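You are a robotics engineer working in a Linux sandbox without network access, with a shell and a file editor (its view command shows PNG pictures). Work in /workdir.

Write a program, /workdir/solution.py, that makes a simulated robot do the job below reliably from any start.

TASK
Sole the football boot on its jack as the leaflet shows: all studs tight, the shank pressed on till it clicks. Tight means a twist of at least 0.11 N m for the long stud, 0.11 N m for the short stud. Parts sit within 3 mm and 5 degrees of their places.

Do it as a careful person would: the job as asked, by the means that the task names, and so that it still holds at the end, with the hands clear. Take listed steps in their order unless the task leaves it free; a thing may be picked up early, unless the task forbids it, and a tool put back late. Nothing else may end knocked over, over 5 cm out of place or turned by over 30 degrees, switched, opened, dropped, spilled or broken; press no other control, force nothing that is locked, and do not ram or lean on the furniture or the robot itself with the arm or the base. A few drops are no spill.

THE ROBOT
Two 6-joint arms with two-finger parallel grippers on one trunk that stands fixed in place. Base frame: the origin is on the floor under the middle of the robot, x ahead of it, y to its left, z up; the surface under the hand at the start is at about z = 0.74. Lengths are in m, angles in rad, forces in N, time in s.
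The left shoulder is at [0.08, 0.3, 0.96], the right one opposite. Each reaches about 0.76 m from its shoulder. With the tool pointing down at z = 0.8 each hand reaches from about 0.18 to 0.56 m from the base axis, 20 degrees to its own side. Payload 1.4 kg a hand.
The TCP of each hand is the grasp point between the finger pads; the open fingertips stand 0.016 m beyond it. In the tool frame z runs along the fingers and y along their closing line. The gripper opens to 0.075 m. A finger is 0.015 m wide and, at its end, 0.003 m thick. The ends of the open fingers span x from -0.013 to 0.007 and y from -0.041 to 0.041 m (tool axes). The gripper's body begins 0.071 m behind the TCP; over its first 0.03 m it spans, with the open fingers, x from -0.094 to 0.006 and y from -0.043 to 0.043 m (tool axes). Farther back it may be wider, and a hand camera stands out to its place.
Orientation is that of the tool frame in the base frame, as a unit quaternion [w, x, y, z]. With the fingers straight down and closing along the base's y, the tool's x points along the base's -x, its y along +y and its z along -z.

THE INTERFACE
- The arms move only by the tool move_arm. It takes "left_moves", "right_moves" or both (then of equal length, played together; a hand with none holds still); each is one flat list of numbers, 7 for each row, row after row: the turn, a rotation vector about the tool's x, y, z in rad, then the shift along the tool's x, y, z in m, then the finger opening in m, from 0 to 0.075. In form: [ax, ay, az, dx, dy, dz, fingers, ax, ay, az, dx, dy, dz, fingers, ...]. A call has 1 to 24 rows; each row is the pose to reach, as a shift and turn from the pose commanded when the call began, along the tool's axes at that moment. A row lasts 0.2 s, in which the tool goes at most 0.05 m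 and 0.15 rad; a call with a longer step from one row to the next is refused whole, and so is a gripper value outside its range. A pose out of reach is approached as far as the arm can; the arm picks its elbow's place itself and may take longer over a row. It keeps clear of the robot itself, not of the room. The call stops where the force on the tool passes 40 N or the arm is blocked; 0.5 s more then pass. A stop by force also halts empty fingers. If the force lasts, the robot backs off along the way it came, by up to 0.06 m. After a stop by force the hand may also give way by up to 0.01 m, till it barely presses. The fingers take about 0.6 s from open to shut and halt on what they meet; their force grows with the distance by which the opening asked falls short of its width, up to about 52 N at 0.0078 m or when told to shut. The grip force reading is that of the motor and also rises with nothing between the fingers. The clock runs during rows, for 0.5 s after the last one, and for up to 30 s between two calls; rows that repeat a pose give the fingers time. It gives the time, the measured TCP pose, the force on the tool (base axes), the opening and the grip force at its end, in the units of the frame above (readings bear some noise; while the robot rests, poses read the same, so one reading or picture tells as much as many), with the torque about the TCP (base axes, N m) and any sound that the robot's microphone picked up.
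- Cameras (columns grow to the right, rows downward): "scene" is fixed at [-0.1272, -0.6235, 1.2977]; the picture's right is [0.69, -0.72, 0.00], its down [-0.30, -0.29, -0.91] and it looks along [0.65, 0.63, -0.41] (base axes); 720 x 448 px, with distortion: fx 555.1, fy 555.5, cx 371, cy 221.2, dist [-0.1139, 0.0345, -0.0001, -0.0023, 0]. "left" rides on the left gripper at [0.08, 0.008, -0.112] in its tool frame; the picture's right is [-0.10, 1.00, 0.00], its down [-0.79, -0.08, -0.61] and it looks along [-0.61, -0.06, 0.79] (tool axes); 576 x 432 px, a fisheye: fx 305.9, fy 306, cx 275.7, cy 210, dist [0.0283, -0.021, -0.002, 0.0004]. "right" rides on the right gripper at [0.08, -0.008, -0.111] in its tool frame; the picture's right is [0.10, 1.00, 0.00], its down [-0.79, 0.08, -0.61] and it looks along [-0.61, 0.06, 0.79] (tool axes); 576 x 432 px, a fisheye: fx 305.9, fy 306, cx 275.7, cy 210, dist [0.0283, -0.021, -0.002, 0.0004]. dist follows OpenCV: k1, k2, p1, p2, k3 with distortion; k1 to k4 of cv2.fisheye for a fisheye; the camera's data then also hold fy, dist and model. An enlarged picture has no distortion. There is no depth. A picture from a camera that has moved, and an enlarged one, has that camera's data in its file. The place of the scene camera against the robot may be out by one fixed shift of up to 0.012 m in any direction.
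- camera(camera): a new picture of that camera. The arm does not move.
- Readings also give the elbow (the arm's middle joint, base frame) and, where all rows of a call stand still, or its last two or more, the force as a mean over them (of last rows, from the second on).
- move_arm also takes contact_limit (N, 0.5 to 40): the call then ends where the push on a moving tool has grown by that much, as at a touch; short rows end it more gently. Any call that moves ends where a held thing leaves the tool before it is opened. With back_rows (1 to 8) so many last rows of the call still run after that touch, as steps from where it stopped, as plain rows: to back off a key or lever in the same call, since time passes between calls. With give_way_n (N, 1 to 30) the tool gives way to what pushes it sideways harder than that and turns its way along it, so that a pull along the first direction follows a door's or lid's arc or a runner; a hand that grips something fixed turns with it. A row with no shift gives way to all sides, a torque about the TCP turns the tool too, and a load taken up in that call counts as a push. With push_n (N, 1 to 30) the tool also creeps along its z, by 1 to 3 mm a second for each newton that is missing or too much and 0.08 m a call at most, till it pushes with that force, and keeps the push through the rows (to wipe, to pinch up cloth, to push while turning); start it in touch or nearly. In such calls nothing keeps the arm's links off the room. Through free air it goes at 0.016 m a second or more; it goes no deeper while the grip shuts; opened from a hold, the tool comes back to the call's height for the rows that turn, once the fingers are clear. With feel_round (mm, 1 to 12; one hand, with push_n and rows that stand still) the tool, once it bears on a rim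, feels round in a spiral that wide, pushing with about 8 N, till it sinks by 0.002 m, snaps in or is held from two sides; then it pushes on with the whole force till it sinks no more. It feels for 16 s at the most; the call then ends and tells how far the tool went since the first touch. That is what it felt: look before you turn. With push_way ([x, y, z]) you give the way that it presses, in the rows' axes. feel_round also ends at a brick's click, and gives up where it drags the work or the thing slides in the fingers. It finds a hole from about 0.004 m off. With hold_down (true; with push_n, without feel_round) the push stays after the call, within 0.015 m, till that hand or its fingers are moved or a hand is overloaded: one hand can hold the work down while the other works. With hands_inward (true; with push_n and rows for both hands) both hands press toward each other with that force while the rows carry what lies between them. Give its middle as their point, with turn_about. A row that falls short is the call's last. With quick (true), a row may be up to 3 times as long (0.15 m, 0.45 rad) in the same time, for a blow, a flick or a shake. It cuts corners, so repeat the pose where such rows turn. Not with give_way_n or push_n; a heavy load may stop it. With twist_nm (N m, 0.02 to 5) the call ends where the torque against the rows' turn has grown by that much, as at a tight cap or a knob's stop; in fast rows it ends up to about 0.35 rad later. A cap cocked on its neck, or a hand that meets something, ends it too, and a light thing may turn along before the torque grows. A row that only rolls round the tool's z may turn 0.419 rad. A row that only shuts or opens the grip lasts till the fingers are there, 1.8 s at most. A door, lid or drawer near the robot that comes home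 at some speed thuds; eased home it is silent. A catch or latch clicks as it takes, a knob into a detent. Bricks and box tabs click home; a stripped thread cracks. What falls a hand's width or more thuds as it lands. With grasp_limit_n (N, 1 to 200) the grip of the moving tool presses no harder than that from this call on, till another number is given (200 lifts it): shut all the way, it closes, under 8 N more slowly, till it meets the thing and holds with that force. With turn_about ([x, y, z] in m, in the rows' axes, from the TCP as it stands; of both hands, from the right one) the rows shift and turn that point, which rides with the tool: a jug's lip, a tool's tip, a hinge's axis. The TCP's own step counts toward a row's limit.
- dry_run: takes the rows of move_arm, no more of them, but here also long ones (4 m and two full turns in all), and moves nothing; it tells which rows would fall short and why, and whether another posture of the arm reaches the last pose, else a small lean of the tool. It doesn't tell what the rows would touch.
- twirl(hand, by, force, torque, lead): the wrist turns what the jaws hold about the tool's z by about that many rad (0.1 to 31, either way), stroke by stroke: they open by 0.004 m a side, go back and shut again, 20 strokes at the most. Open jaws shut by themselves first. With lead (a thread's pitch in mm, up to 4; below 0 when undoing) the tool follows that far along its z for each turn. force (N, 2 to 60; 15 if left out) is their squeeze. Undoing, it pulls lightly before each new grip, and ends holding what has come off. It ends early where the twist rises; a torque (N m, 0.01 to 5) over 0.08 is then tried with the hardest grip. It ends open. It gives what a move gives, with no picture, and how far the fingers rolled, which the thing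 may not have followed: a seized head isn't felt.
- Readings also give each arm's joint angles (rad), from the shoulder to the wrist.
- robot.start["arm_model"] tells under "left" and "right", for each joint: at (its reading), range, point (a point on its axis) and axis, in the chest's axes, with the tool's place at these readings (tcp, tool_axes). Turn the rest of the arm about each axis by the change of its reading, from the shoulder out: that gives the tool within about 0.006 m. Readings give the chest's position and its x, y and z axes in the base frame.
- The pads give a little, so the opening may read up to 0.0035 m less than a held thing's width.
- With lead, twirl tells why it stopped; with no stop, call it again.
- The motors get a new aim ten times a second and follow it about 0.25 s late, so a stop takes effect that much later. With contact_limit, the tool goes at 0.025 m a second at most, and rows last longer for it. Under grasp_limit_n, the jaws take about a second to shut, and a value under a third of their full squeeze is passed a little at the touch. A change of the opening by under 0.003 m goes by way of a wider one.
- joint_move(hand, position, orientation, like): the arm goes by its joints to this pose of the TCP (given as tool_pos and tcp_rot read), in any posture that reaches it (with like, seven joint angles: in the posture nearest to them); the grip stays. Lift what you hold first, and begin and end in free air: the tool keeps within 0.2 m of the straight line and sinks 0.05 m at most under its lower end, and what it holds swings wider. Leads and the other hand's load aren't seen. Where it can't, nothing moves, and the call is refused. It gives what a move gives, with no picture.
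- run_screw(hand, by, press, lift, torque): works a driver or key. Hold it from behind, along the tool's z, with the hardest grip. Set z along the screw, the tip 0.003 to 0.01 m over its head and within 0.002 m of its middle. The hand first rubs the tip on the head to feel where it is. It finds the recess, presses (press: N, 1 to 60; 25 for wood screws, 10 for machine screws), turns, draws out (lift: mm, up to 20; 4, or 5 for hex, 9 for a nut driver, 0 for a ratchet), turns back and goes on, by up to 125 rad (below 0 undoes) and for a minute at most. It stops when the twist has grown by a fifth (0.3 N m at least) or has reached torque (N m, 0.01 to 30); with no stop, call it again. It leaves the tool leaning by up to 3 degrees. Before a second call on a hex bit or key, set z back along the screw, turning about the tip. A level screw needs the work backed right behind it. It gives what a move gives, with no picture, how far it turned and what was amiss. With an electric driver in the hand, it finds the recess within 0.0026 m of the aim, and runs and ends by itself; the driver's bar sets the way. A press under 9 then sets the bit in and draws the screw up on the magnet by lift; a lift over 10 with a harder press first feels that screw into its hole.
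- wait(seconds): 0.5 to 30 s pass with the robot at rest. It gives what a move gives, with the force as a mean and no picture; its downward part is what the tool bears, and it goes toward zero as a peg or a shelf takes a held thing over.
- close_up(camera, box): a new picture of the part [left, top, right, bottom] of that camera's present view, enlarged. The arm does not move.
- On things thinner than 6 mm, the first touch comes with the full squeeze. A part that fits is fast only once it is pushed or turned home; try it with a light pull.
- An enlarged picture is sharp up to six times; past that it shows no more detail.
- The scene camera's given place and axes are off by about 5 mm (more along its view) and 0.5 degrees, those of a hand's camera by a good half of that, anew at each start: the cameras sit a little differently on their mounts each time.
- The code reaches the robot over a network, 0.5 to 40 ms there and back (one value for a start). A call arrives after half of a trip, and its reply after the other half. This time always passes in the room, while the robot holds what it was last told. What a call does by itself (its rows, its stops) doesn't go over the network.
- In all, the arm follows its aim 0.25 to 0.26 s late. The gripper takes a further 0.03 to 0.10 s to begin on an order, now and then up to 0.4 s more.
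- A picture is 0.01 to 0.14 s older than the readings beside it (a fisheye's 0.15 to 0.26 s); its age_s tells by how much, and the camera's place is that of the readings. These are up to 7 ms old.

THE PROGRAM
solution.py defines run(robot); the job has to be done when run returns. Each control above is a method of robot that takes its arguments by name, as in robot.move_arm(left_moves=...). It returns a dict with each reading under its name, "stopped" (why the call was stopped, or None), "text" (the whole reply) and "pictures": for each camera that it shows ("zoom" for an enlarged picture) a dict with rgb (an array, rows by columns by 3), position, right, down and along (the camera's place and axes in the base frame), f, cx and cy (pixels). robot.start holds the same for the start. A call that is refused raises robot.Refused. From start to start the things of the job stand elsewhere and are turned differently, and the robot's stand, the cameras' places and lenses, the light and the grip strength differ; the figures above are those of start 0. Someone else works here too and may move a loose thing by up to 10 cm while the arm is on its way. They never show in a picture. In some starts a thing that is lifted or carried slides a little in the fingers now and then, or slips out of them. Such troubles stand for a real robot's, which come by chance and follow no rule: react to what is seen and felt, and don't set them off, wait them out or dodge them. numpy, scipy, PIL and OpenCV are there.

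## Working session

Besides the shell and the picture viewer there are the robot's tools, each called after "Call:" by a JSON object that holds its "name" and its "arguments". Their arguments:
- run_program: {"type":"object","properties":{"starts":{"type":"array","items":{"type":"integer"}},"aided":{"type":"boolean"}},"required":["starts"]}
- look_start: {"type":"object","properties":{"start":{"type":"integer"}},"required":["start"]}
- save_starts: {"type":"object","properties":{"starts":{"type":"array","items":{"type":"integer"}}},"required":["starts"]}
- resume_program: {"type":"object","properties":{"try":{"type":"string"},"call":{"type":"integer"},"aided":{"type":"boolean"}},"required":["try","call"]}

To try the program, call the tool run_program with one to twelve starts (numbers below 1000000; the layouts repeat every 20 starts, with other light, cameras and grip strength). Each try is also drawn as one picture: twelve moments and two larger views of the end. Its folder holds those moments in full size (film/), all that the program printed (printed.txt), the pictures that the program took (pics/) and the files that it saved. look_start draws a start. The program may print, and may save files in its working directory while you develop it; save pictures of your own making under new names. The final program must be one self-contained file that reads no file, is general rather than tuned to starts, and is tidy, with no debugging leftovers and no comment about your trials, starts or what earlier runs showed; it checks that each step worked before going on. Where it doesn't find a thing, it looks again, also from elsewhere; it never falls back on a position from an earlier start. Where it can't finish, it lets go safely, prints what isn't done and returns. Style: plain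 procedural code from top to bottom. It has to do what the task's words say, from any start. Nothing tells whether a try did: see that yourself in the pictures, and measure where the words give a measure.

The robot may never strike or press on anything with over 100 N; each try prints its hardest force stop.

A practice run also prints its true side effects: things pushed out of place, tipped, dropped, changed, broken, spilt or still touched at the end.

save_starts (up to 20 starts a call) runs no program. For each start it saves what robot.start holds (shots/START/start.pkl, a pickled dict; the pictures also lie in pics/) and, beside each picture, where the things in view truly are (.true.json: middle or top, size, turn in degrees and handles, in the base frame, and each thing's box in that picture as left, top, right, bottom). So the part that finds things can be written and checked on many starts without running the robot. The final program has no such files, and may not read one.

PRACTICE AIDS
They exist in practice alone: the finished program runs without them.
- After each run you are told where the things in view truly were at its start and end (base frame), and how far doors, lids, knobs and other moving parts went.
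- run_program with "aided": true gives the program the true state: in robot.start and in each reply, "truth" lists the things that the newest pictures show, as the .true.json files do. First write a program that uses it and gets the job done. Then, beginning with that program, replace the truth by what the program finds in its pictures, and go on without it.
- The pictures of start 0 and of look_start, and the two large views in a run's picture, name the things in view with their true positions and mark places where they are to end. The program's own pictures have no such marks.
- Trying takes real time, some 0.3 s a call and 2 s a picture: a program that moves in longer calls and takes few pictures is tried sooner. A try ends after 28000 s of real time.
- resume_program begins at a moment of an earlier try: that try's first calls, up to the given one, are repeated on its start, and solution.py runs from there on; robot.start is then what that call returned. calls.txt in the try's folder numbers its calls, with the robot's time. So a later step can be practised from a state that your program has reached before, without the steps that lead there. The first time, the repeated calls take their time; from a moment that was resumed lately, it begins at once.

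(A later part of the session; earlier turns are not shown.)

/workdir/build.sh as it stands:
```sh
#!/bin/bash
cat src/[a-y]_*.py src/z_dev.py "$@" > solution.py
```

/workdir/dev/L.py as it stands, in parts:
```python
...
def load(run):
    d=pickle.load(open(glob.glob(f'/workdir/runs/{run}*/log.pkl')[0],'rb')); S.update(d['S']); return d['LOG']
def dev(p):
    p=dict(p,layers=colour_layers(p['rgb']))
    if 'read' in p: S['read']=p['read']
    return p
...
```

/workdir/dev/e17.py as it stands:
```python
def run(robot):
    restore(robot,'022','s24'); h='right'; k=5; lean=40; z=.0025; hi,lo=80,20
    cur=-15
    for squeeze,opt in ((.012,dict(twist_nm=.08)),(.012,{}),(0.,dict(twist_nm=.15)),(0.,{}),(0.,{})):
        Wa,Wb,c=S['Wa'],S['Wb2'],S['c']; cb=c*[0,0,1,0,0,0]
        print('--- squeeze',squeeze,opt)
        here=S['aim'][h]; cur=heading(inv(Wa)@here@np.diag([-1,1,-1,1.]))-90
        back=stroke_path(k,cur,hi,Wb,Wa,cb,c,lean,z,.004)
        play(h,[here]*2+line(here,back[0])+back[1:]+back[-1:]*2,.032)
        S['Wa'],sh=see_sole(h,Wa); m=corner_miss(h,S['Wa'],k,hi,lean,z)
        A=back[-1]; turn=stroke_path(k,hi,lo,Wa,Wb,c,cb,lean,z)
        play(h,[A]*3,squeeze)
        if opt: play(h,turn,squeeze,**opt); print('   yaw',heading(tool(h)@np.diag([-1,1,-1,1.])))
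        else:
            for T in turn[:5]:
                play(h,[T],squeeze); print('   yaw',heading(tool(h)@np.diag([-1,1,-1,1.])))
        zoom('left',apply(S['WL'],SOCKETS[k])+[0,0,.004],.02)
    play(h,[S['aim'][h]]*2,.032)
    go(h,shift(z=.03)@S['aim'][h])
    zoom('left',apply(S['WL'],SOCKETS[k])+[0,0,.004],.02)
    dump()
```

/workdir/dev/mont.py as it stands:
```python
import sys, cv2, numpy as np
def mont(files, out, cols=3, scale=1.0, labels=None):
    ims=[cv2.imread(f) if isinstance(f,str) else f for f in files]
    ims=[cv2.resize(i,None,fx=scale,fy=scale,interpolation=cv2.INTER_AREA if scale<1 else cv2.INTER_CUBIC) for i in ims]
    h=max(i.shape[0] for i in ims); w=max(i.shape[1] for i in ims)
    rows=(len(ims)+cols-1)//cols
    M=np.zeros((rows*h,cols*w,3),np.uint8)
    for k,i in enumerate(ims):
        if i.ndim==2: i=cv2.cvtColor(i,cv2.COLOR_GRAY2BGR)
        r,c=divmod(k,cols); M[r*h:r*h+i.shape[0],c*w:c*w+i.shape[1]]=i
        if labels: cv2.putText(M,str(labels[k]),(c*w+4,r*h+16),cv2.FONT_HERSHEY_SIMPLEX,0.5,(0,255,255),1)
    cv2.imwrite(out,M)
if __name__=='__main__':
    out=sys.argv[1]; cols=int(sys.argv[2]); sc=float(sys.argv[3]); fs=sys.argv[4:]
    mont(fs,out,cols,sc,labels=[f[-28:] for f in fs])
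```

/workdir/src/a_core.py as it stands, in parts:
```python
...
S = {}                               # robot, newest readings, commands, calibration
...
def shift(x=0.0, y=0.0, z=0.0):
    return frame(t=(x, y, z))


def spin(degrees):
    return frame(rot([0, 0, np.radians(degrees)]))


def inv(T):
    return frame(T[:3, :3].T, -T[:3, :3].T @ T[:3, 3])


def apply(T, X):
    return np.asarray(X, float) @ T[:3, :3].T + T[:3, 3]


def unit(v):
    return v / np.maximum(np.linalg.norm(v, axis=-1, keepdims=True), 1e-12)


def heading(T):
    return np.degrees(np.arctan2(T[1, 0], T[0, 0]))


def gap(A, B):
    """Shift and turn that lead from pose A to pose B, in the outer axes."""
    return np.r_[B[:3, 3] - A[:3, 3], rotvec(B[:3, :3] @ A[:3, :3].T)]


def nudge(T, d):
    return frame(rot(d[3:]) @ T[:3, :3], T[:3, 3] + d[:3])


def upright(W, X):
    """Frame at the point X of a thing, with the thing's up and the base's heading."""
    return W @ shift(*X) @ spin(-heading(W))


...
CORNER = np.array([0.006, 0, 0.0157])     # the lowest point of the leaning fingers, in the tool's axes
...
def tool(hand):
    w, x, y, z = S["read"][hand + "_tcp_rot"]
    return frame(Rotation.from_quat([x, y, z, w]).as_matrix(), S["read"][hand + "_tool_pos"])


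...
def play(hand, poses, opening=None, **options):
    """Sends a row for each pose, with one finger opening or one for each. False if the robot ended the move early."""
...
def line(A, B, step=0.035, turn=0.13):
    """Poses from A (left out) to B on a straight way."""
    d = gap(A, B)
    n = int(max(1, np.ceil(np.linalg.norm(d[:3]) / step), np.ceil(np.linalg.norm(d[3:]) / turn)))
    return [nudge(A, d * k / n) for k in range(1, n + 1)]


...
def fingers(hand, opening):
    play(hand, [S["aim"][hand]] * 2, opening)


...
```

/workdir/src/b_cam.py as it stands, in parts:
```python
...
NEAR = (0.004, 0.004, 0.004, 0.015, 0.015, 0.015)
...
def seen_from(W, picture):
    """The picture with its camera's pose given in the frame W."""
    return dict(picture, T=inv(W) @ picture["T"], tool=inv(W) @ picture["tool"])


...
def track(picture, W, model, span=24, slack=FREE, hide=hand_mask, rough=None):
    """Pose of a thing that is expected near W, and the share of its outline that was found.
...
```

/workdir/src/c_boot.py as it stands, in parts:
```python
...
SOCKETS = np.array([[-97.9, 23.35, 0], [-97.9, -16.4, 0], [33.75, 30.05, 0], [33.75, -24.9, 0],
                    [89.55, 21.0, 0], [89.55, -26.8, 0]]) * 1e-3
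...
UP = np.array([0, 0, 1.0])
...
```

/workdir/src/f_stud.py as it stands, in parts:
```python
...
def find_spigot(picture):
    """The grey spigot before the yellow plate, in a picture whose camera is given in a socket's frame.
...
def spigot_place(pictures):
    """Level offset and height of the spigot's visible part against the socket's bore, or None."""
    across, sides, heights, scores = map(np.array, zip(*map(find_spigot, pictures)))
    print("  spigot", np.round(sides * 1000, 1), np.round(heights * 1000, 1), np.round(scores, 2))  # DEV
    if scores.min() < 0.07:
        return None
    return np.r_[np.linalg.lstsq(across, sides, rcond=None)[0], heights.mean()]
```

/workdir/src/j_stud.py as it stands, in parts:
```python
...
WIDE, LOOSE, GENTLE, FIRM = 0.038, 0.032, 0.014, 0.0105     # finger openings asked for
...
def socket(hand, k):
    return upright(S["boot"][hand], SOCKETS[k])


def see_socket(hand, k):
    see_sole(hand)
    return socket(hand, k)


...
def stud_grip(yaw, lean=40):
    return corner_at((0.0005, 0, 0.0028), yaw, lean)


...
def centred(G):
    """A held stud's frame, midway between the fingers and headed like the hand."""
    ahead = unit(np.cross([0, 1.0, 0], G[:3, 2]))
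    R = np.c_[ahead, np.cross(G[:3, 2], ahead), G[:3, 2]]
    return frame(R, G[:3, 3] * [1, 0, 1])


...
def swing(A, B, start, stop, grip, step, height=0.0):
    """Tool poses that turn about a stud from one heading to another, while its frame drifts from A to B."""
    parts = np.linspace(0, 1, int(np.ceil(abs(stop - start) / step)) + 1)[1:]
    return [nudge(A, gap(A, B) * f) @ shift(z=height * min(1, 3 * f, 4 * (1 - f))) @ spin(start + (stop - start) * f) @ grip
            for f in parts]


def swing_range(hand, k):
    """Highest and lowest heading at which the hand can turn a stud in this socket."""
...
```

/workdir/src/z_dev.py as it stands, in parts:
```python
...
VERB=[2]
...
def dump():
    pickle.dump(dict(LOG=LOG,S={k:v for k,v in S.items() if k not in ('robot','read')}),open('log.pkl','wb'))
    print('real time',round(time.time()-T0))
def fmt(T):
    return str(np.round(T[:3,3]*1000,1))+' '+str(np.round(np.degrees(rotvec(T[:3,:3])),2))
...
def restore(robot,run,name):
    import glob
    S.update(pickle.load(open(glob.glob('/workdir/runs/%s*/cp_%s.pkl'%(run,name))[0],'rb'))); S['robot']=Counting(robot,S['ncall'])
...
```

```bash
cd /workdir/dev && grep -n -B8 -A8 twist_nm e17.py | head -60; cat > e21.py <<'EOF'
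def resume_log(robot,run,name,i,ncall):
    import glob
    restore(robot,run,name)
    p=pickle.load(open(glob.glob('/workdir/runs/%s*/log.pkl'%run)[0],'rb'))['LOG'][i]
    S['aim']=dict(p['aim']); S['boot']=dict(p['boot']); S['empty']=list(p['empty']); S['read']=robot.start; NCALL[0]=ncall
def run(robot):
    resume_log(robot,'034_start63','in2',85,253)
    hand,k='left',2; S['opening'][hand]=WIDE
    VERB[0]=0
    high,low=swing_range(hand,k)
    centre=S['aim'][hand]@inv(stud_grip(high))
    print('centre offset',fmt(inv(socket(hand,k))@centre))
    ends={high:centre,low:centre}
    def way(start, stop, step, height=0.0):
        return [ends[start] @ stud_grip(start)] + swing(ends[start], ends[stop], start, stop, stud_grip(0), step, height)
    def line_up(start, stop):
        poses = way(start, stop, 18, 0.004)
        play(hand, [S["aim"][hand]] + line(S["aim"][hand], poses[0]) + poses[1:] + poses[-1:] * 3, WIDE, quick=True)
        miss = gap(tool(hand), see_socket(hand, k) @ stud_grip(stop))
        print("   end", round(stop), np.round(miss * 1000, 1))  # DEV
        ends[stop] = nudge(ends[stop], 0.8 * miss)
    def rep(tag):
        r=S['read']; X=inv(socket(hand,k))@tool(hand)@shift(*CORNER); yaw=(heading(X)+360)%360-180
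        ya=(heading(inv(socket(hand,k))@S['aim'][hand])+360)%360-180
        print(tag,'aim %.0f yaw %.1f'%(ya,yaw),'corner',np.round(spin(-yaw)[:3,:3]@X[:3,3]*1000,1),'F',r[hand+'_contact_force'],'T',r[hand+'_ft_torque'],'w',r[hand+'_gripper_width'],r[hand+'_finger_force'],r['stopped'])
    line_up(high,low); line_up(low,high); line_up(high,low); line_up(low,high)
    for n in range(4):
        back=[] if n==0 else [S["aim"][hand]] + way(low, high, 22, 0.004)[1:] + [ends[high] @ stud_grip(high)]
        turn=way(high,low,12)
        play(hand,back+turn,[LOOSE]*len(back)+[FIRM]*len(turn),quick=True); rep('fast')
    line_up(low,high)
    for n in range(7):
        turn=way(high,low,6)[:9]
        play(hand,turn[:1]*2,FIRM); rep('shut')
        if n%2==0:
            ok=play(hand,turn[1:],twist_nm=0.15); rep('twist_nm')
        else:
            for T in turn[1:]:
                ok=play(hand,[T]); rep('  step')
                if not ok: break
        fingers(hand,WIDE)
        line_up(low,high)
    dump()
EOF
cd .. && ./build.sh dev/e21.py
```

```text
1-def run(robot):
2-    restore(robot,'022','s24'); h='right'; k=5; lean=40; z=.0025; hi,lo=80,20
3-    cur=-15
4:    for squeeze,opt in ((.012,dict(twist_nm=.08)),(.012,{}),(0.,dict(twist_nm=.15)),(0.,{}),(0.,{})):
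5-        Wa,Wb,c=S['Wa'],S['Wb2'],S['c']; cb=c*[0,0,1,0,0,0]
6-        print('--- squeeze',squeeze,opt)
7-        here=S['aim'][h]; cur=heading(inv(Wa)@here@np.diag([-1,1,-1,1.]))-90
8-        back=stroke_path(k,cur,hi,Wb,Wa,cb,c,lean,z,.004)
9-        play(h,[here]*2+line(here,back[0])+back[1:]+back[-1:]*2,.032)
10-        S['Wa'],sh=see_sole(h,Wa); m=corner_miss(h,S['Wa'],k,hi,lean,z)
11-        A=back[-1]; turn=stroke_path(k,hi,lo,Wa,Wb,c,cb,lean,z)
12-        play(h,[A]*3,squeeze)
```

Call:
{"name": "resume_program", "arguments": {"try": "034_start63", "call": 253}}

```text
start 63: the program ran to its end; ended at 648 s after 64 calls; force stops 0; side effects: none; picture: runs/035_start63/film.png
truly, at the start (base frame, m): sole plate middle [0.421, 0.362, 0.761], turned -30.0 degrees; long stud middle [0.397, -0.163, 0.76], turned -87.0 degrees; long stud middle [0.45, -0.21, 0.76], turned -87.0 degrees; short stud middle [0.395, -0.113, 0.758], turned -87.0 degrees; short stud middle [0.4, -0.213, 0.758], turned -87.0 degrees; short stud middle [0.445, -0.11, 0.758], turned -87.0 degrees; short stud middle [0.447, -0.16, 0.758], turned -87.0 degrees; shank middle [0.525, -0.128, 0.744], turned -51.0 degrees; plate rest middle [0.42, 0.366, 0.747], turned -30.0 degrees; stud holder middle [0.422, -0.161, 0.747], turned -87.0 degrees; football boot middle [0.538, 0.087, 0.833], turned -90.0 degrees; leaflet middle [0.808, -0.155, 0.873], turned -92.0 degrees
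truly, at the end (base frame, m): sole plate middle [0.537, 0.086, 0.909], turned -91.0 degrees; long stud middle [0.56, 0.184, 0.915], turned -56.0 degrees; long stud middle [0.52, 0.185, 0.915], turned -64.0 degrees; short stud middle [0.566, 0.052, 0.913], turned -73.0 degrees; short stud middle [0.397, -0.207, 0.758], turned -88.0 degrees; short stud middle [0.443, -0.105, 0.758], turned -88.0 degrees; short stud middle [0.445, -0.155, 0.758], turned -88.0 degrees; shank middle [0.525, -0.128, 0.744], turned -51.0 degrees; football boot middle [0.537, 0.086, 0.833], turned -91.0 degrees; stud holder middle [0.42, -0.156, 0.747], turned -88.0 degrees; leaflet middle [0.808, -0.155, 0.873], turned -92.0 degrees; plate rest middle [0.42, 0.366, 0.747], turned -30.0 degrees
eld thing left the tool; the commanded pose is now the measured one
  step aim 7 yaw 6.9 corner [9.  0.3 8.4] F [-0.5, 0.6, 0.6] T [0.04, 0.01, 0.02] w 0.0098 0.2 stopped in row 1 (left hand): the held thing left the tool; the commanded pose is now the measured one
   end 17 [ 1.7 -0.2  2.  -7.4 -6.1  9.5]
shut aim 17 yaw 16.4 corner [-0.6  0.6  1.6] F [-7.1, 6.2, 0.8] T [-0.06, -0.1, -0.07] w 0.0159 34.6 None
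l t=621.0 err [-4.7 -2.8  1.6] lag [ -80 -459  893 -836 -410 -836] F [-4.8, 3.6, 0.3] T [0.08, -0.03, -0.05] w 0.0159 35.1 stopped in row 3 (left hand): the torque grew by the amount asked; the commanded pose is now the measured one
twist_nm aim 14 yaw 14.1 corner [0.  1.6 1.5] F [-4.8, 3.6, 0.3] T [0.08, -0.03, -0.05] w 0.0159 35.1 stopped in row 3 (left hand): the torque grew by the amount asked; the commanded pose is now the measured one
   end 17 [ -1.4  -1.9  -1.3  -0.8   8.  -13.9]
shut aim 16 yaw 17.5 corner [2.7 1.  3.9] F [-9.1, 6.2, -1.1] T [-0.17, -0.19, -0.06] w 0.0157 34.9 None
  step aim 11 yaw 12.8 corner [3.7 1.9 4.5] F [4.1, -4.5, 2.6] T [0.0, 0.06, 0.19] w 0.0157 34.9 None
  step aim 5 yaw 7.5 corner [3.6 1.9 3. ] F [-6.1, 4.2, -0.6] T [-0.08, -0.13, 0.25] w 0.0157 35.3 None
  step aim -1 yaw 2.1 corner [4.1 2.5 3.1] F [0.7, -1.5, 2.6] T [-0.12, 0.01, 0.3] w 0.0157 35.5 None
  step aim -6 yaw -3.4 corner [3.5 2.5 3. ] F [0.2, -0.9, 2.1] T [0.07, -0.02, 0.32] w 0.0158 35.4 None
  step aim -12 yaw -9.3 corner [4.2 3.1 2.8] F [4.3, -2.5, 0.4] T [0.01, 0.03, 0.31] w 0.0161 36.5 None
  step aim -18 yaw -15.9 corner [5.  3.2 2.6] F [4.6, -3.5, 2.4] T [0.22, 0.15, 0.18] w 0.0158 35.0 None
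  step aim -24 yaw -21.7 corner [5.8 2.7 2.2] F [2.6, -2.4, 1.1] T [0.07, -0.04, 0.19] w 0.0156 34.0 None
  step aim -29 yaw -27.3 corner [5.8 2.5 1.7] F [-0.2, -0.2, -0.7] T [-0.02, 0.03, 0.29] w 0.0158 34.2 None
   end 17 [-1.9 -0.3  0.2  0.3  6.1  2.4]
shut aim 16 yaw 16.9 corner [2.9 0.2 3.2] F [2.6, -1.4, 1.5] T [-0.05, 0.06, -0.07] w 0.016 35.8 None
l t=641.5 err [-1.2 -1.5  3.4] lag [ -78 -539 1052 -941 -429 -880] F [-3.9, 3.8, -2.5] T [-0.01, -0.04, -0.13] w 0.016 35.8 stopped in row 2 (left hand): the torque grew by the amount asked; the commanded pose is now the measured one
twist_nm aim 16 yaw 15.9 corner [4.  1.2 3. ] F [-3.9, 3.8, -2.5] T [-0.01, -0.04, -0.13] w 0.016 35.8 stopped in row 2 (left hand): the torque grew by the amount asked; the commanded pose is now the measured one
   end 17 [  0.9   0.6   0.9  -0.1 -11.1  -0.7]
real time 975
```

```bash
cd /workdir && cut -c1-250 runs/035_start63/printed.txt
```

```text
centre offset [ 2.7 -0.8  0.3] [ 0.38 -0.91  3.31]
   end -69 [  4.9   2.7  -4.9  -7.9  -2.4 -61. ]
   end 17 [  0.2   0.4  -0.8  -3.2  12.2 -52.3]
   end -69 [  0.7   0.2  -1.   -8.6  -3.8 -11.9]
   end 17 [ 1.5 -0.1  0.5 -2.8 -3.3 -8.3]
fast aim -70 yaw -70.0 corner [ 0.7  3.5 -1.5] F [-7.2, 3.2, 0.9] T [-0.12, -0.12, 0.09] w 0.0165 34.8 None
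fast aim -70 yaw -70.0 corner [2.  3.7 0.4] F [-8.0, 3.5, -0.9] T [-0.07, -0.18, 0.08] w 0.0165 35.4 None
fast aim -70 yaw -70.1 corner [ 1.2  4.  -0.6] F [-7.6, 2.8, -0.1] T [-0.06, -0.11, 0.09] w 0.0164 34.2 None
fast aim -70 yaw -70.0 corner [ 0.6  3.5 -1. ] F [-8.0, 1.9, -0.7] T [-0.06, -0.09, 0.05] w 0.0161 35.1 None
   end 17 [ 0.3 -0.8 -0.   2.7 -3.6 -4.3]
shut aim 17 yaw 17.0 corner [1.3 0.1 3.7] F [-2.5, 2.5, 0.2] T [-0.08, -0.12, -0.02] w 0.016 34.6 None
twist_nm aim -29 yaw -28.8 corner [3.  1.9 0.5] F [-1.4, 0.9, 1.1] T [-0.03, -0.05, 0.11] w 0.016 34.4 None
   end 17 [-0.8  1.9 -1.   5.2  6.4  4.4]
shut aim 17 yaw 16.6 corner [1.5 1.  3.6] F [-2.5, 1.7, -0.5] T [0.04, -0.03, 0.0] w 0.0161 35.5 None
  step aim 11 yaw 11.5 corner [2.7 2.3 3.6] F [7.5, -5.8, 2.1] T [0.09, 0.08, 0.08] w 0.0161 35.4 None
  step aim 5 yaw 5.8 corner [2.7 2.3 3.3] F [6.7, -5.0, 2.7] T [0.02, 0.19, 0.08] w 0.0161 35.5 None
  step aim -0 yaw -0.1 corner [2.4 1.6 3.1] F [6.2, -4.3, 3.6] T [0.01, 0.18, 0.07] w 0.0161 34.9 None
  step aim -6 yaw -5.7 corner [3.3 2.3 2.5] F [3.4, -2.4, 3.7] T [-0.01, 0.04, 0.07] w 0.0161 35.8 None
  step aim -12 yaw -11.8 corner [2.6 0.7 2.4] F [5.9, -3.8, 2.3] T [0.15, 0.04, 0.06] w 0.0161 34.8 None
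  step aim -18 yaw -17.4 corner [2.9 2.  2.2] F [6.5, -3.2, 2.2] T [0.08, 0.03, 0.06] w 0.0161 35.4 None
  step aim -24 yaw -23.1 corner [3.  1.9 1.8] F [4.3, -2.1, 2.0] T [0.01, 0.16, 0.06] w 0.0161 35.6 None
  step aim -29 yaw -29.1 corner [3.1 2.6 0.7] F [-2.2, 1.0, 0.7] T [0.06, -0.11, 0.11] w 0.0161 35.2 None
   end 17 [ 1.2 -0.5  1.1 -2.2 -6.7  0.5]
shut aim 17 yaw 16.5 corner [-0.   0.5  1.8] F [-7.0, 6.3, 0.4] T [-0.24, -0.12, -0.03] w 0.0158 34.6 None
l t=605.2 err [-3.9 -0.6 -0.1] lag [ -60  -99  189 -211 -289 -402] F [-3.3, 2.1, 1.0] T [-0.11, -0.1, -0.12] w 0.0158 34.4 stopped in row 5 (left hand): the torque grew by the amount asked; the commanded pose is now the measured one
twist_nm aim -5 yaw -5.3 corner [1.  2.1 0.4] F [-3.3, 2.1, 1.0] T [-0.11, -0.1, -0.12] w 0.0158 34.4 stopped in row 5 (left hand): the torque grew by the amount asked; the commanded pose is now the measured one
   end 17 [ -4.1  -0.1  -3.6   2.3  19.5 -15.3]
shut aim 16 yaw 17.2 corner [4.5 0.5 5.9] F [-6.7, 5.2, -0.5] T [0.05, -0.11, -0.06] w 0.0156 33.8 None
  step aim 10 yaw 11.4 corner [6.1 1.1 6.6] F [5.5, -2.5, 2.6] T [0.07, 0.05, 0.0] w 0.0147 28.6 None
l t=613.4 err [7.3 1.6 8.4] lag [  1  -5  27   3 -35 -17] F [-0.5, 0.6, 0.6] T [0.04, 0.01, 0.02] w 0.0098 0.2 stopped in row 1 (left hand): the held thing left the tool; the commanded pose is now the measured one
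  step aim 7 yaw 6.9 corner [9.  0.3 8.4] F [-0.5, 0.6, 0.6] T [0.04, 0.01, 0.02] w 0.0098 0.2 stopped in row 1 (left hand): the held thing left the tool; the commanded pose is now the measured one
   end 17 [ 1.7 -0.2  2.  -7.4 -6.1  9.5]
shut aim 17 yaw 16.4 corner [-0.6  0.6  1.6] F [-7.1, 6.2, 0.8] T [-0.06, -0.1, -0.07] w 0.0159 34.6 None
l t=621.0 err [-4.7 -2.8  1.6] lag [ -80 -459  893 -836 -410 -836] F [-4.8, 3.6, 0.3] T [0.08, -0.03, -0.05] w 0.0159 35.1 stopped in row 3 (left hand): the torque grew by the amount asked; the commanded pose is now the measured one
twist_nm aim 14 yaw 14.1 corner [0.  1.6 1.5] F [-4.8, 3.6, 0.3] T [0.08, -0.03, -0.05] w 0.0159 35.1 stopped in row 3 (left hand): the torque grew by the amount asked; the commanded pose is now the measured one
   end 17 [ -1.4  -1.9  -1.3  -0.8   8.  -13.9]
shut aim 16 yaw 17.5 corner [2.7 1.  3.9] F [-9.1, 6.2, -1.1] T [-0.17, -0.19, -0.06] w 0.0157 34.9 None
  step aim 11 yaw 12.8 corner [3.7 1.9 4.5] F [4.1, -4.5, 2.6] T [0.0, 0.06, 0.19] w 0.0157 34.9 None
  step aim 5 yaw 7.5 corner [3.6 1.9 3. ] F [-6.1, 4.2, -0.6] T [-0.08, -0.13, 0.25] w 0.0157 35.3 None
  step aim -1 yaw 2.1 corner [4.1 2.5 3.1] F [0.7, -1.5, 2.6] T [-0.12, 0.01, 0.3] w 0.0157 35.5 None
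  step aim -6 yaw -3.4 corner [3.5 2.5 3. ] F [0.2, -0.9, 2.1] T [0.07, -0.02, 0.32] w 0.0158 35.4 None
  step aim -12 yaw -9.3 corner [4.2 3.1 2.8] F [4.3, -2.5, 0.4] T [0.01, 0.03, 0.31] w 0.0161 36.5 None
  step aim -18 yaw -15.9 corner [5.  3.2 2.6] F [4.6, -3.5, 2.4] T [0.22, 0.15, 0.18] w 0.0158 35.0 None
  step aim -24 yaw -21.7 corner [5.8 2.7 2.2] F [2.6, -2.4, 1.1] T [0.07, -0.04, 0.19] w 0.0156 34.0 None
  step aim -29 yaw -27.3 corner [5.8 2.5 1.7] F [-0.2, -0.2, -0.7] T [-0.02, 0.03, 0.29] w 0.0158 34.2 None
   end 17 [-1.9 -0.3  0.2  0.3  6.1  2.4]
shut aim 16 yaw 16.9 corner [2.9 0.2 3.2] F [2.6, -1.4, 1.5] T [-0.05, 0.06, -0.07] w 0.016 35.8 None
l t=641.5 err [-1.2 -1.5  3.4] lag [ -78 -539 1052 -941 -429 -880] F [-3.9, 3.8, -2.5] T [-0.01, -0.04, -0.13] w 0.016 35.8 stopped in row 2 (left hand): the torque grew by the amount asked; the commanded pose is now the measured one
twist_nm aim 16 yaw 15.9 corner [4.  1.2 3. ] F [-3.9, 3.8, -2.5] T [-0.01, -0.04, -0.13] w 0.016 35.8 stopped in row 2 (left hand): the torque grew by the amount asked; the commanded pose is now the measured one
   end 17 [  0.9   0.6   0.9  -0.1 -11.1  -0.7]
real time 975
```

```bash
cd /workdir && f=$(grep -l -e "--- squeeze" runs/*/printed.txt); echo $f; cut -c1-260 $f | head -60; grep -il "crack\|strip" runs/*/printed.txt
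```

```text
runs/023_start0/printed.txt runs/024_start0/printed.txt
--- squeeze 0.012 {'twist_nm': 0.08}
Traceback (most recent call last):
  File "solution.py", line 836, in run
    play(h,[here]*2+back+back[-1:]*2,.032)
    ~~~~^^^^^^^^^^^^^^^^^^^^^^^^^^^^^^^^^^
  File "solution.py", line 163, in play
    S["read"] = S["robot"].move_arm(**{hand + "_moves": [float(v) for v in rows]}, **options)
                ~~~~~~~~~~~~~~~~~~~^^^^^^^^^^^^^^^^^^^^^^^^^^^^^^^^^^^^^^^^^^^^^^^^^^^^^^^^^^
  File "solution.py", line 784, in g
    return f(**a)
Refused: row 3 steps farther than a row can; nothing moved
--- squeeze 0.012 {'twist_nm': 0.08}
r t=319.1 err [-1.3  0.9  2.1] lag [-5  8 -6  2 -8 -5] F [-2.8, -1.7, -0.3] T [0.02, -0.07, 0.0] w 0.0323 0.1
  track right sole_outline [539.3  82.8 900.8] yaw -87.5 tilt [0.5 1.6] 0.81 [0.3 0.2 0.1 2.4 1.  1.7]
   corner fwd/left/up [-0.  -0.9  2.4]
r t=320.6 err [-2.3  1.   2.1] lag [-3  8 -6 -1  0 -6] F [-2.7, -0.3, 0.5] T [-0.05, -0.08, 0.0] w 0.0162 25.5
r t=321.4 err [ 7.3 -1.7  1.2] lag [  110  -618  1158 -1150   529  1195] F [-5.0, -2.1, -2.3] T [0.01, -0.02, -0.15] w 0.0161 25.0 stopped in row 2 (right hand): the torque grew by the amount asked; the commanded pose is now the measured one
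   yaw 80.70271716482254
--- squeeze 0.012 {}
r t=323.2 err [-1.2  2.4  2.6] lag [-5  7 -3  2  0  5] F [-3.0, -0.3, -1.1] T [-0.01, -0.01, 0.0] w 0.0321 0.0
  track right sole_outline [539.6  82.8 900.3] yaw -87.2 tilt [0.5 1.6] 0.85 [0.3 0.2 0.1 2.3 1.  1.7]
   corner fwd/left/up [1.9 1.1 3.6]
r t=324.6 err [-1.1  2.4  2.6] lag [-4 -1 11 -9  3  4] F [-1.7, -0.3, -1.3] T [-0.06, -0.06, -0.04] w 0.0161 25.7
r t=325.3 err [-1.   2.7  1.8] lag [  3 -15  32 -30  35  38] F [1.4, -0.3, 0.9] T [-0.06, -0.03, 0.24] w 0.0162 26.1
   yaw 76.55741441960645
r t=326.0 err [-0.8  2.9  1.5] lag [  3  -7  15 -14  37  41] F [4.1, 1.0, 1.8] T [-0.07, -0.04, 0.18] w 0.0162 26.3
   yaw 69.57389065800693
r t=326.7 err [-0.5  3.5  1.4] lag [ 1 -7 14 -9 31 35] F [6.7, 2.9, 1.8] T [-0.15, -0.02, 0.31] w 0.0164 27.2
   yaw 61.95209802451035
r t=327.4 err [1.  4.3 0.7] lag [ 1 -8 10  3 30 33] F [4.1, 2.8, 2.4] T [-0.1, -0.09, 0.21] w 0.0162 26.9
   yaw 54.6098952128554
r t=328.1 err [2.6 4.4 0.5] lag [  4 -13  18   2  35  27] F [3.2, 2.2, 1.2] T [-0.08, -0.03, 0.15] w 0.0161 26.0
   yaw 46.667416501344675
--- squeeze 0.0 {'twist_nm': 0.15}
r t=330.9 err [-2.6  2.   2.1] lag [-4  5 -2 -4  4  0] F [-3.6, -0.9, -0.2] T [-0.01, -0.06, -0.02] w 0.032 0.0
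  track right sole_outline [538.9  83.2 900.7] yaw -87.9 tilt [0.5 1.6] 0.82 [0.3 0.1 0.1 2.3 1.  1.6]
   corner fwd/left/up [0.8 0.1 2.2]
r t=332.2 err [-3.   2.   2.1] lag [ -4   1   8 -15   7   6] F [1.5, 0.7, 0.8] T [-0.03, -0.11, -0.06] w 0.016 51.7
r t=333.0 err [ 7.3 -0.3  0.6] lag [  109  -644  1206 -1187   536  1215] F [-5.7, -2.8, -2.1] T [0.05, 0.17, -0.19] w 0.016 51.8 stopped in row 2 (right hand): the torque grew by the amount asked; the commanded pose is now the measured one
   yaw 81.34878534343403
--- squeeze 0.0 {}
r t=334.8 err [-0.7  0.8  2.8] lag [-2  6 -1 -2  2  7] F [-0.9, -1.2, 0.3] T [0.0, 0.0, -0.04] w 0.0323 0.0
  track right sole_outline [539.5  82.9 900.4] yaw -87.1 tilt [0.5 1.6] 0.84 [0.3 0.2 0.1 2.3 1.  1.6]
   corner fwd/left/up [0.5 1.4 3.4]
r t=336.1 err [-1.4  1.6  2.9] lag [ -3  -3  18 -19   5  12] F [3.4, 2.3, 1.5] T [-0.06, 0.08, 0.01] w 0.016 51.6
r t=336.9 err [-2.1  2.4  2.1] lag [  3  -7  17 -24  37  48] F [0.6, -0.5, 1.0] T [0.04, -0.09, 0.36] w 0.0159 51.5
   yaw 77.04727869081937
r t=337.6 err [-1.6  2.7  1.8] lag [  2  -4  10 -14  36  48] F [4.1, 1.6, 3.7] T [-0.14, -0.04, 0.37] w 0.0159 52.6
   yaw 69.84718194872526
r t=338.3 err [-2.5  2.7  1.4] lag [  0  -3  10 -18  35  54] F [3.4, 0.7, 3.3] T [-0.14, 0.0, 0.39] w 0.0159 52.0
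   yaw 62.9806941300706
```

```bash
cd /workdir/dev && cat > t11.py <<'EOF'
from L import *
VERB[0]=0
import io,contextlib
for run in sys.argv[1:]:
    L=load(run); last={}
    def view(p,k):
        p=dev(p); h=p['camera']; S['empty']=p['empty']
        W,share=track(p,p['boot'][h],sole_outline,8,NEAR)
        return seen_from(upright(W,SOCKETS[k]),p),share
    for i,p in enumerate(L):
        if p['by'][:3]==['zoom','close_look','start_stud']:
            h=p['camera']; j=max(j for j in range(i) if L[j]['by'][:3]==['zoom','close_look','set_in'] and L[j]['camera']==h)
            j2=max(j for j in range(i) if L[j]['by'][:3]==['zoom','close_look','set_in'] and L[j]['camera']!=h)
            k=np.linalg.norm(apply(p['boot'][h],SOCKETS)-p['tool'][:3,3],axis=1).argmin()
            (a,sa),(b,sb),(c,sc)=view(L[j],k),view(L[j2],k),view(p,k)
            with contextlib.redirect_stdout(io.StringIO()):
                place=spigot_place([a,b]); s=find_spigot(c)
            if place is None: print(run,i,'none'); continue
            X=shift(*place+0.0047*UP); G=centred(inv(a['tool'])@X)
            Y=c['tool']@G; Y0=a['tool']@G
            fw=unit(-c['T'][:2,3])
            d=(Y-X)[:3,3]*1000
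            print(run,i,h,k,'shares',np.round([sa,sb,sc],2),'pre',np.round((Y0-X)[:3,3]*1000,1),'post fwd/side/up %.1f %.1f %.1f'%(d[:2]@fw,fw[0]*d[1]-fw[1]*d[0],d[2]),'spigot %.1f %.1f %.2f'%(s[1]*1000,s[2]*1000,s[3]))
EOF
python t11.py 034_start48 034_start52 034_start63 034_start66
```

```text
034_start48 32 left 0 shares [0.87 0.81 0.69] pre [-0.   0.1 -0. ] post fwd/side/up 0.3 0.2 -0.5 spigot 0.4 0.2 0.12
034_start48 71 left 1 shares [0.85 0.76 0.92] pre [ 0.  -0.1  0. ] post fwd/side/up 0.7 0.1 -0.7 spigot -0.1 -0.2 0.14
034_start48 90 left 2 shares [0.88 0.71 0.77] pre [-0.  -0.2  0. ] post fwd/side/up -0.5 -0.0 -0.1 spigot 0.3 -0.2 0.20
034_start48 110 right 3 shares [0.9  0.7  0.95] pre [ 0.2 -0.1  0. ] post fwd/side/up 0.0 -0.2 -0.0 spigot -0.5 -0.2 0.40
034_start48 132 right 4 shares [0.79 0.87 0.93] pre [ 0.1 -0.   0. ] post fwd/side/up -0.9 -0.1 0.3 spigot -0.2 -0.2 0.32
034_start48 154 right 5 shares [0.88 0.76 0.93] pre [ 0. -0.  0.] post fwd/side/up 0.3 -0.1 -0.2 spigot -0.3 -0.2 0.32
034_start52 43 left 0 shares [0.82 0.83 0.79] pre [ 0. -0. -0.] post fwd/side/up 0.5 0.2 -0.6 spigot 0.7 0.0 0.29
034_start52 61 left 1 shares [0.86 0.75 0.92] pre [ 0.  -0.1  0. ] post fwd/side/up 1.1 -0.1 -0.7 spigot -1.4 0.0 0.30
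034_start52 82 left 2 shares [0.92 0.74 0.58] pre [-0. -0. -0.] post fwd/side/up -12.5 8.7 5.2 spigot -7.1 -0.8 0.14
034_start52 91 left 2 shares [0.94 0.74 0.78] pre [-0.  -0.2  0. ] post fwd/side/up -0.3 -0.3 -0.0 spigot -5.5 4.0 0.20
034_start52 101 left 2 shares [0.88 0.75 0.77] pre [-0.  -0.2  0. ] post fwd/side/up -0.5 -0.3 0.0 spigot -5.2 4.0 0.20
034_start63 37 left 0 shares [0.82 0.79 0.82] pre [ 0.  -0.2  0. ] post fwd/side/up 0.5 0.1 -0.5 spigot 1.0 -0.5 0.31
034_start63 56 left 1 shares [0.85 0.78 0.86] pre [ 0.  -0.1 -0. ] post fwd/side/up 1.5 -0.1 -0.8 spigot 0.6 0.8 0.28
034_start63 79 left 2 shares [0.88 0.75 0.76] pre [-0.  -0.3  0. ] post fwd/side/up 0.1 -0.2 -0.2 spigot -0.1 -0.2 0.42
034_start66 32 left 0 shares [0.86 0.75 0.78] pre [ 0.  -0.2  0. ] post fwd/side/up 0.2 0.3 -0.4 spigot 2.3 0.5 0.22
```

```bash
cd /workdir && grep -n "slipped\|left the tool" runs/*/printed.txt | grep -v "034_start63\|035_" | cut -c1-260 | head -40; ls runs | tr '\n' ' '; ls runs/034_start48
```

```text
runs/026_start3/printed.txt:14:l t=30.1 err [ 0.3 -0.1 -2.3] lag [-2 -5 -3  4 -2  1] F [0.4, -0.6, -0.4] T [-0.01, 0.03, 0.0] w 0.0 44.7 heard: thud stopped in row 6 (left hand): the held thing left the tool; the commanded pose is now the measured one
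runs/026_start4/printed.txt:114:l t=451.7 err [-32.6   1.2  10.8] lag [ -81  244 -299  264 -348 -697] F [2.2, 0.1, 1.0] T [-0.04, 0.02, -0.04] w 0.0106 0.0 stopped in row 21 (left hand): the held thing left the tool; the commanded pose is now the measured one
runs/027_start2/printed.txt:114:l t=605.9 err [ 6.8 -6.1  5.1] lag [-125   39  -67  110 -594 -679] F [5.2, -2.8, 0.3] T [-0.03, 0.08, -0.08] w 0.0104 0.0 stopped in row 15 (left hand): the held thing left the tool; the commanded pose is now the measured one
runs/027_start2/printed.txt:141:r t=779.4 err [-4.3  5.3 11.7] lag [-10  38 -32  25   8  13] F [2.9, 2.6, 1.3] T [0.01, 0.05, -0.02] w 0.0103 0.3 stopped in row 15 (right hand): the held thing left the tool; the commanded pose is now the measured one
runs/027_start3/printed.txt:171:r t=1071.1 err [8.7 1.4 6. ] lag [ 124   68 -129  201  554  662] F [1.9, 2.7, 1.0] T [-0.02, 0.01, -0.02] w 0.0103 0.0 stopped in row 16 (right hand): the held thing left the tool; the commanded pose is now the measured one
runs/027_start4/printed.txt:84:l t=401.9 err [  5.  -12.2   7. ] lag [ -63  105 -176  287 -195 -388] F [-1.0, 0.5, 0.2] T [-0.05, -0.03, -0.04] w 0.0134 0.9 stopped in row 18 (left hand): the held thing left the tool; the commanded pose is now the measured one
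runs/027_start4/printed.txt:86:l t=407.6 err [ 7.7 -7.6  8.2] lag [-195   30  -37   90 -750 -829] F [-4.9, 0.5, -1.0] T [-0.01, -0.06, -0.06] w 0.0132 0.0 stopped in row 8 (left hand): the held thing left the tool; the commanded pose is now the measured one
runs/027_start4/printed.txt:88:l t=414.7 err [  5.2 -10.4   8.3] lag [ -94  118 -191  303 -334 -502] F [-1.3, 0.4, 0.4] T [0.03, 0.06, -0.04] w 0.0116 5.2 stopped in row 11 (left hand): the held thing left the tool; the commanded pose is now the measured one
runs/027_start4/printed.txt:90:l t=420.7 err [ 8.3 -9.3  7.9] lag [-187   47  -71  143 -708 -785] F [6.1, -0.8, 0.7] T [-0.02, 0.03, -0.05] w 0.0133 0.2 stopped in row 9 (left hand): the held thing left the tool; the commanded pose is now the measured one
runs/027_start4/printed.txt:92:l t=427.7 err [  3.5 -10.6   8.5] lag [ -94  121 -191  294 -336 -521] F [3.1, -0.3, 0.9] T [0.02, 0.08, -0.04] w 0.0108 0.6 stopped in row 11 (left hand): the held thing left the tool; the commanded pose is now the measured one
runs/027_start4/printed.txt:94:l t=433.6 err [ 2.6 -8.8  2.8] lag [-195   29  -43   74 -737 -848] F [3.7, -1.3, 1.1] T [-0.01, 0.05, -0.07] w 0.0154 25.1 stopped in row 8 (left hand): the held thing left the tool; the commanded pose is now the measured one
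runs/027_start4/printed.txt:96:l t=440.6 err [ 6.1 -9.9  8.2] lag [-127  108 -176  281 -472 -616] F [-0.5, 0.3, 0.0] T [0.0, 0.02, -0.07] w 0.0116 4.8 stopped in row 10 (left hand): the held thing left the tool; the commanded pose is now the measured one
runs/027_start4/printed.txt:100:l t=457.6 err [  2.2 -11.3   6.7] lag [-101  120 -196  297 -363 -552] F [-1.1, -0.5, 0.9] T [-0.02, 0.06, -0.03] w 0.0136 0.1 stopped in row 17 (left hand): the held thing left the tool; the commanded pose is now the measured on
runs/027_start4/printed.txt:102:l t=463.5 err [ 4.6 -7.8  8.8] lag [ -241   -51   113  -133  -927 -1015] F [-3.6, 0.7, -1.7] T [0.0, -0.04, -0.06] w 0.0126 4.9 stopped in row 7 (left hand): the held thing left the tool; the commanded pose is now the measured o
runs/027_start4/printed.txt:106:l t=476.3 err [  4.7 -11.    8. ] lag [-221   -4   33  -21 -827 -931] F [-3.0, 0.8, -0.7] T [-0.02, -0.05, -0.04] w 0.0137 0.1 stopped in row 8 (left hand): the held thing left the tool; the commanded pose is now the measured on
runs/027_start4/printed.txt:133:l t=640.8 err [ 1.9 -9.8  4. ] lag [-123   83 -154  198 -545 -648] F [5.1, -2.2, 0.2] T [0.06, 0.04, -0.05] w 0.0102 0.4 stopped in row 16 (left hand): the held thing left the tool; the commanded pose is now the measured one
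runs/027_start4/printed.txt:135:l t=646.5 err [ 2.  -6.8  6. ] lag [ -188  -112   238  -260  -873 -1010] F [-2.2, 1.7, 0.4] T [0.03, 0.02, -0.07] w 0.0132 0.1 stopped in row 7 (left hand): the held thing left the tool; the commanded pose is now the measured on
runs/027_start4/printed.txt:137:l t=653.4 err [-3.6 -5.9 -0.7] lag [-109   99 -186  203 -483 -592] F [-0.5, 1.3, -0.2] T [0.02, 0.05, -0.27] w 0.0161 29.5 stopped in row 9 (left hand): the held thing left the tool; the commanded pose is now the measured one
runs/027_start4/printed.txt:139:l t=659.2 err [ 1.2 -7.4  4.4] lag [-141   51  -85  108 -640 -734] F [-6.0, 2.7, -2.2] T [-0.03, -0.04, -0.05] w 0.0132 0.7 stopped in row 8 (left hand): the held thing left the tool; the commanded pose is now the measured one
runs/027_start4/printed.txt:143:l t=671.1 err [  0.9 -10.3   6.1] lag [-139   70 -121  156 -607 -693] F [3.2, -2.0, 0.3] T [0.01, 0.03, -0.07] w 0.0091 0.3 stopped in row 8 (left hand): the held thing left the tool; the commanded pose is now the measured one
runs/027_start4/printed.txt:169:r t=852.8 err [5.3 4.6 9.9] lag [  50  101 -173  207  261  360] F [-1.6, -1.7, 1.3] T [-0.01, 0.0, -0.01] w 0.0113 4.1 stopped in row 15 (right hand): the held thing left the tool; the commanded pose is now the measured one
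runs/027_start4/printed.txt:197:r t=1049.8 err [ 6.8 -0.4  7.8] lag [ 17  44 -67  85  52  80] F [6.5, 4.9, 2.1] T [-0.05, 0.04, -0.05] w 0.0141 0.6 stopped in row 14 (right hand): the held thing left the tool; the commanded pose is now the measured one
runs/027_start4/printed.txt:201:r t=1061.4 err [-6.   1.8 11. ] lag [ -4  32 -14  -9  22  21] F [6.8, 5.3, 2.3] T [-0.06, 0.01, -0.07] w 0.0118 4.3 stopped in row 8 (right hand): the held thing left the tool; the commanded pose is now the measured one
runs/027_start4/printed.txt:228:r t=1236.1 err [8.6 0.2 7.5] lag [  41  122 -213  266  168  310] F [2.4, 4.1, 1.4] T [-0.03, 0.03, -0.07] w 0.013 0.1 stopped in row 18 (right hand): the held thing left the tool; the commanded pose is now the measured one
runs/027_start4/printed.txt:230:r t=1243.4 err [ 6.5 -3.   7.5] lag [  70  143 -248  300  296  451] F [6.0, 4.4, 1.0] T [-0.06, 0.06, -0.07] w 0.0095 1.8 stopped in row 11 (right hand): the held thing left the tool; the commanded pose is now the measured one
runs/027_start4/printed.txt:232:r t=1250.0 err [ 6.4 -1.   5.5] lag [ 126   92 -164  215  558  666] F [-1.5, -0.9, -0.4] T [-0.01, -0.01, -0.07] w 0.0131 0.0 stopped in row 9 (right hand): the held thing left the tool; the commanded pose is now the measured on
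runs/027_start4/printed.txt:234:r t=1257.0 err [ 7.  -1.7  6.8] lag [  34  118 -205  243  129  264] F [-0.7, -0.6, -1.1] T [-0.02, -0.02, -0.01] w 0.0132 0.0 stopped in row 11 (right hand): the held thing left the tool; the commanded pose is now the measured o
runs/027_start4/printed.txt:236:r t=1263.0 err [ 6.6 -1.4  7. ] lag [  68  141 -249  305  295  448] F [5.2, 3.8, 1.5] T [-0.02, 0.03, -0.08] w 0.0105 0.2 stopped in row 11 (right hand): the held thing left the tool; the commanded pose is now the measured one
runs/027_start4/printed.txt:238:r t=1269.5 err [ 4.9 -0.3  5.8] lag [ 112  112 -198  250  508  625] F [3.5, 1.9, 0.5] T [-0.04, 0.03, -0.04] w 0.0132 0.1 stopped in row 10 (right hand): the held thing left the tool; the commanded pose is now the measured one
runs/027_start4/printed.txt:240:r t=1277.0 err [ 6.1 -1.5  7.9] lag [  38  123 -208  244  151  286] F [3.6, 2.8, 2.0] T [-0.07, 0.02, -0.09] w 0.0139 0.1 stopped in row 11 (right hand): the held thing left the tool; the commanded pose is now the measured one
runs/027_start4/printed.txt:242:r t=1283.1 err [8.  0.4 4.6] lag [ 138   78 -149  211  605  687] F [5.7, 3.9, 2.2] T [-0.04, 0.03, -0.06] w 0.0134 0.2 stopped in row 9 (right hand): the held thing left the tool; the commanded pose is now the measured one
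runs/033_start45/printed.txt:12:l t=30.7 err [  1.4  -0.6 -39.9] lag [  -3  -52 -118  179   -4   -4] F [1.1, -0.1, 1.2] T [-0.01, 0.02, -0.02] w 0.0 39.6 stopped in row 6 (left hand): the held thing left the tool; the commanded pose is now the measured one
runs/033_start45/printed.txt:13:a part has slipped out of the left hand
runs/033_start45/printed.txt:112:l t=575.9 err [ 3.7 -6.2  2.8] lag [-140   18  -36   70 -657 -768] F [6.5, -3.8, 1.4] T [0.04, 0.05, -0.04] w 0.0137 0.5 stopped in row 8 (left hand): the held thing left the tool; the commanded pose is now the measured one
runs/033_start45/printed.txt:117:l t=594.2 err [ 3.1 -2.7  5.4] lag [ -9  -1  13   5 -26  -4] F [-2.4, 0.7, 1.9] T [0.04, 0.0, 0.04] w 0.0158 26.9 stopped in row 5 (left hand): the held thing left the tool; the commanded pose is now the measured one
runs/033_start45/printed.txt:199:r t=1092.3 err [-9.1 -3.4  9.8] lag [  20  132 -197  174  133  265] F [-0.5, -0.6, -0.5] T [-0.01, -0.03, -0.06] w 0.0127 0.1 stopped in row 18 (right hand): the held thing left the tool; the commanded pose is now the measured 
runs/033_start48/printed.txt:188:r t=904.7 err [ 1.6 -3.1 -6.2] lag [  4 -19  19 -18  -6   5] F [-2.2, -1.8, -0.6] T [0.0, -0.03, 0.03] w 0.0 44.5 heard: thud stopped in row 8 (right hand): the held thing left the tool; the commanded pose is now the measured o
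runs/033_start48/printed.txt:189:Not done: short studs, shank (a part has slipped out of the right hand).
runs/034_start66/printed.txt:92:The left hand could not be parked: a part has slipped out of the left hand
002_start8 003_start0 004_start0 005_start0 006_start0 007_start0 008_start0 009_start0 010_start0 011_start0 012_start0 013_start0 014_start0 015_start0 016_start0 017_start0 018_start0 019_start0 020_start0 021_start0 022_start0 023_start0 024_start0 025_start1 025_start2 025_start3 025_start4 025_start5 025_start6 025_start7 025_start9 026_start0 026_start2 026_start3 026_start4 027_start0 027_start2 027_start3 027_start4 028_start20 028_start21 028_start23 028_start38 029_start20 030_start20 030_start21 030_start23 030_start38 031_start20 031_start21 031_start30 031_start38 032_start21 032_start28 032_start32 032_start37 033_start41 033_start45 033_start48 033_start52 034_start48 034_start52 034_start63 034_start66 035_start63 calls.txt
cp_donelongstuds.pkl
cp_doneshank.pkl
cp_doneshortstuds.pkl
cp_donesoleplate.pkl
cp_home0.pkl
cp_home1.pkl
cp_home2.pkl
cp_home3.pkl
cp_home4.pkl
cp_home5.pkl
cp_in0.pkl
cp_in1.pkl
cp_in2.pkl
cp_in3.pkl
cp_in4.pkl
cp_in5.pkl
cp_pegs.pkl
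cp_plateheld.pkl
cp_seen.pkl
cp_shankleft.pkl
cp_shankright.pkl
film
film.png
log.pkl
pics
printed.txt
solution.py
```

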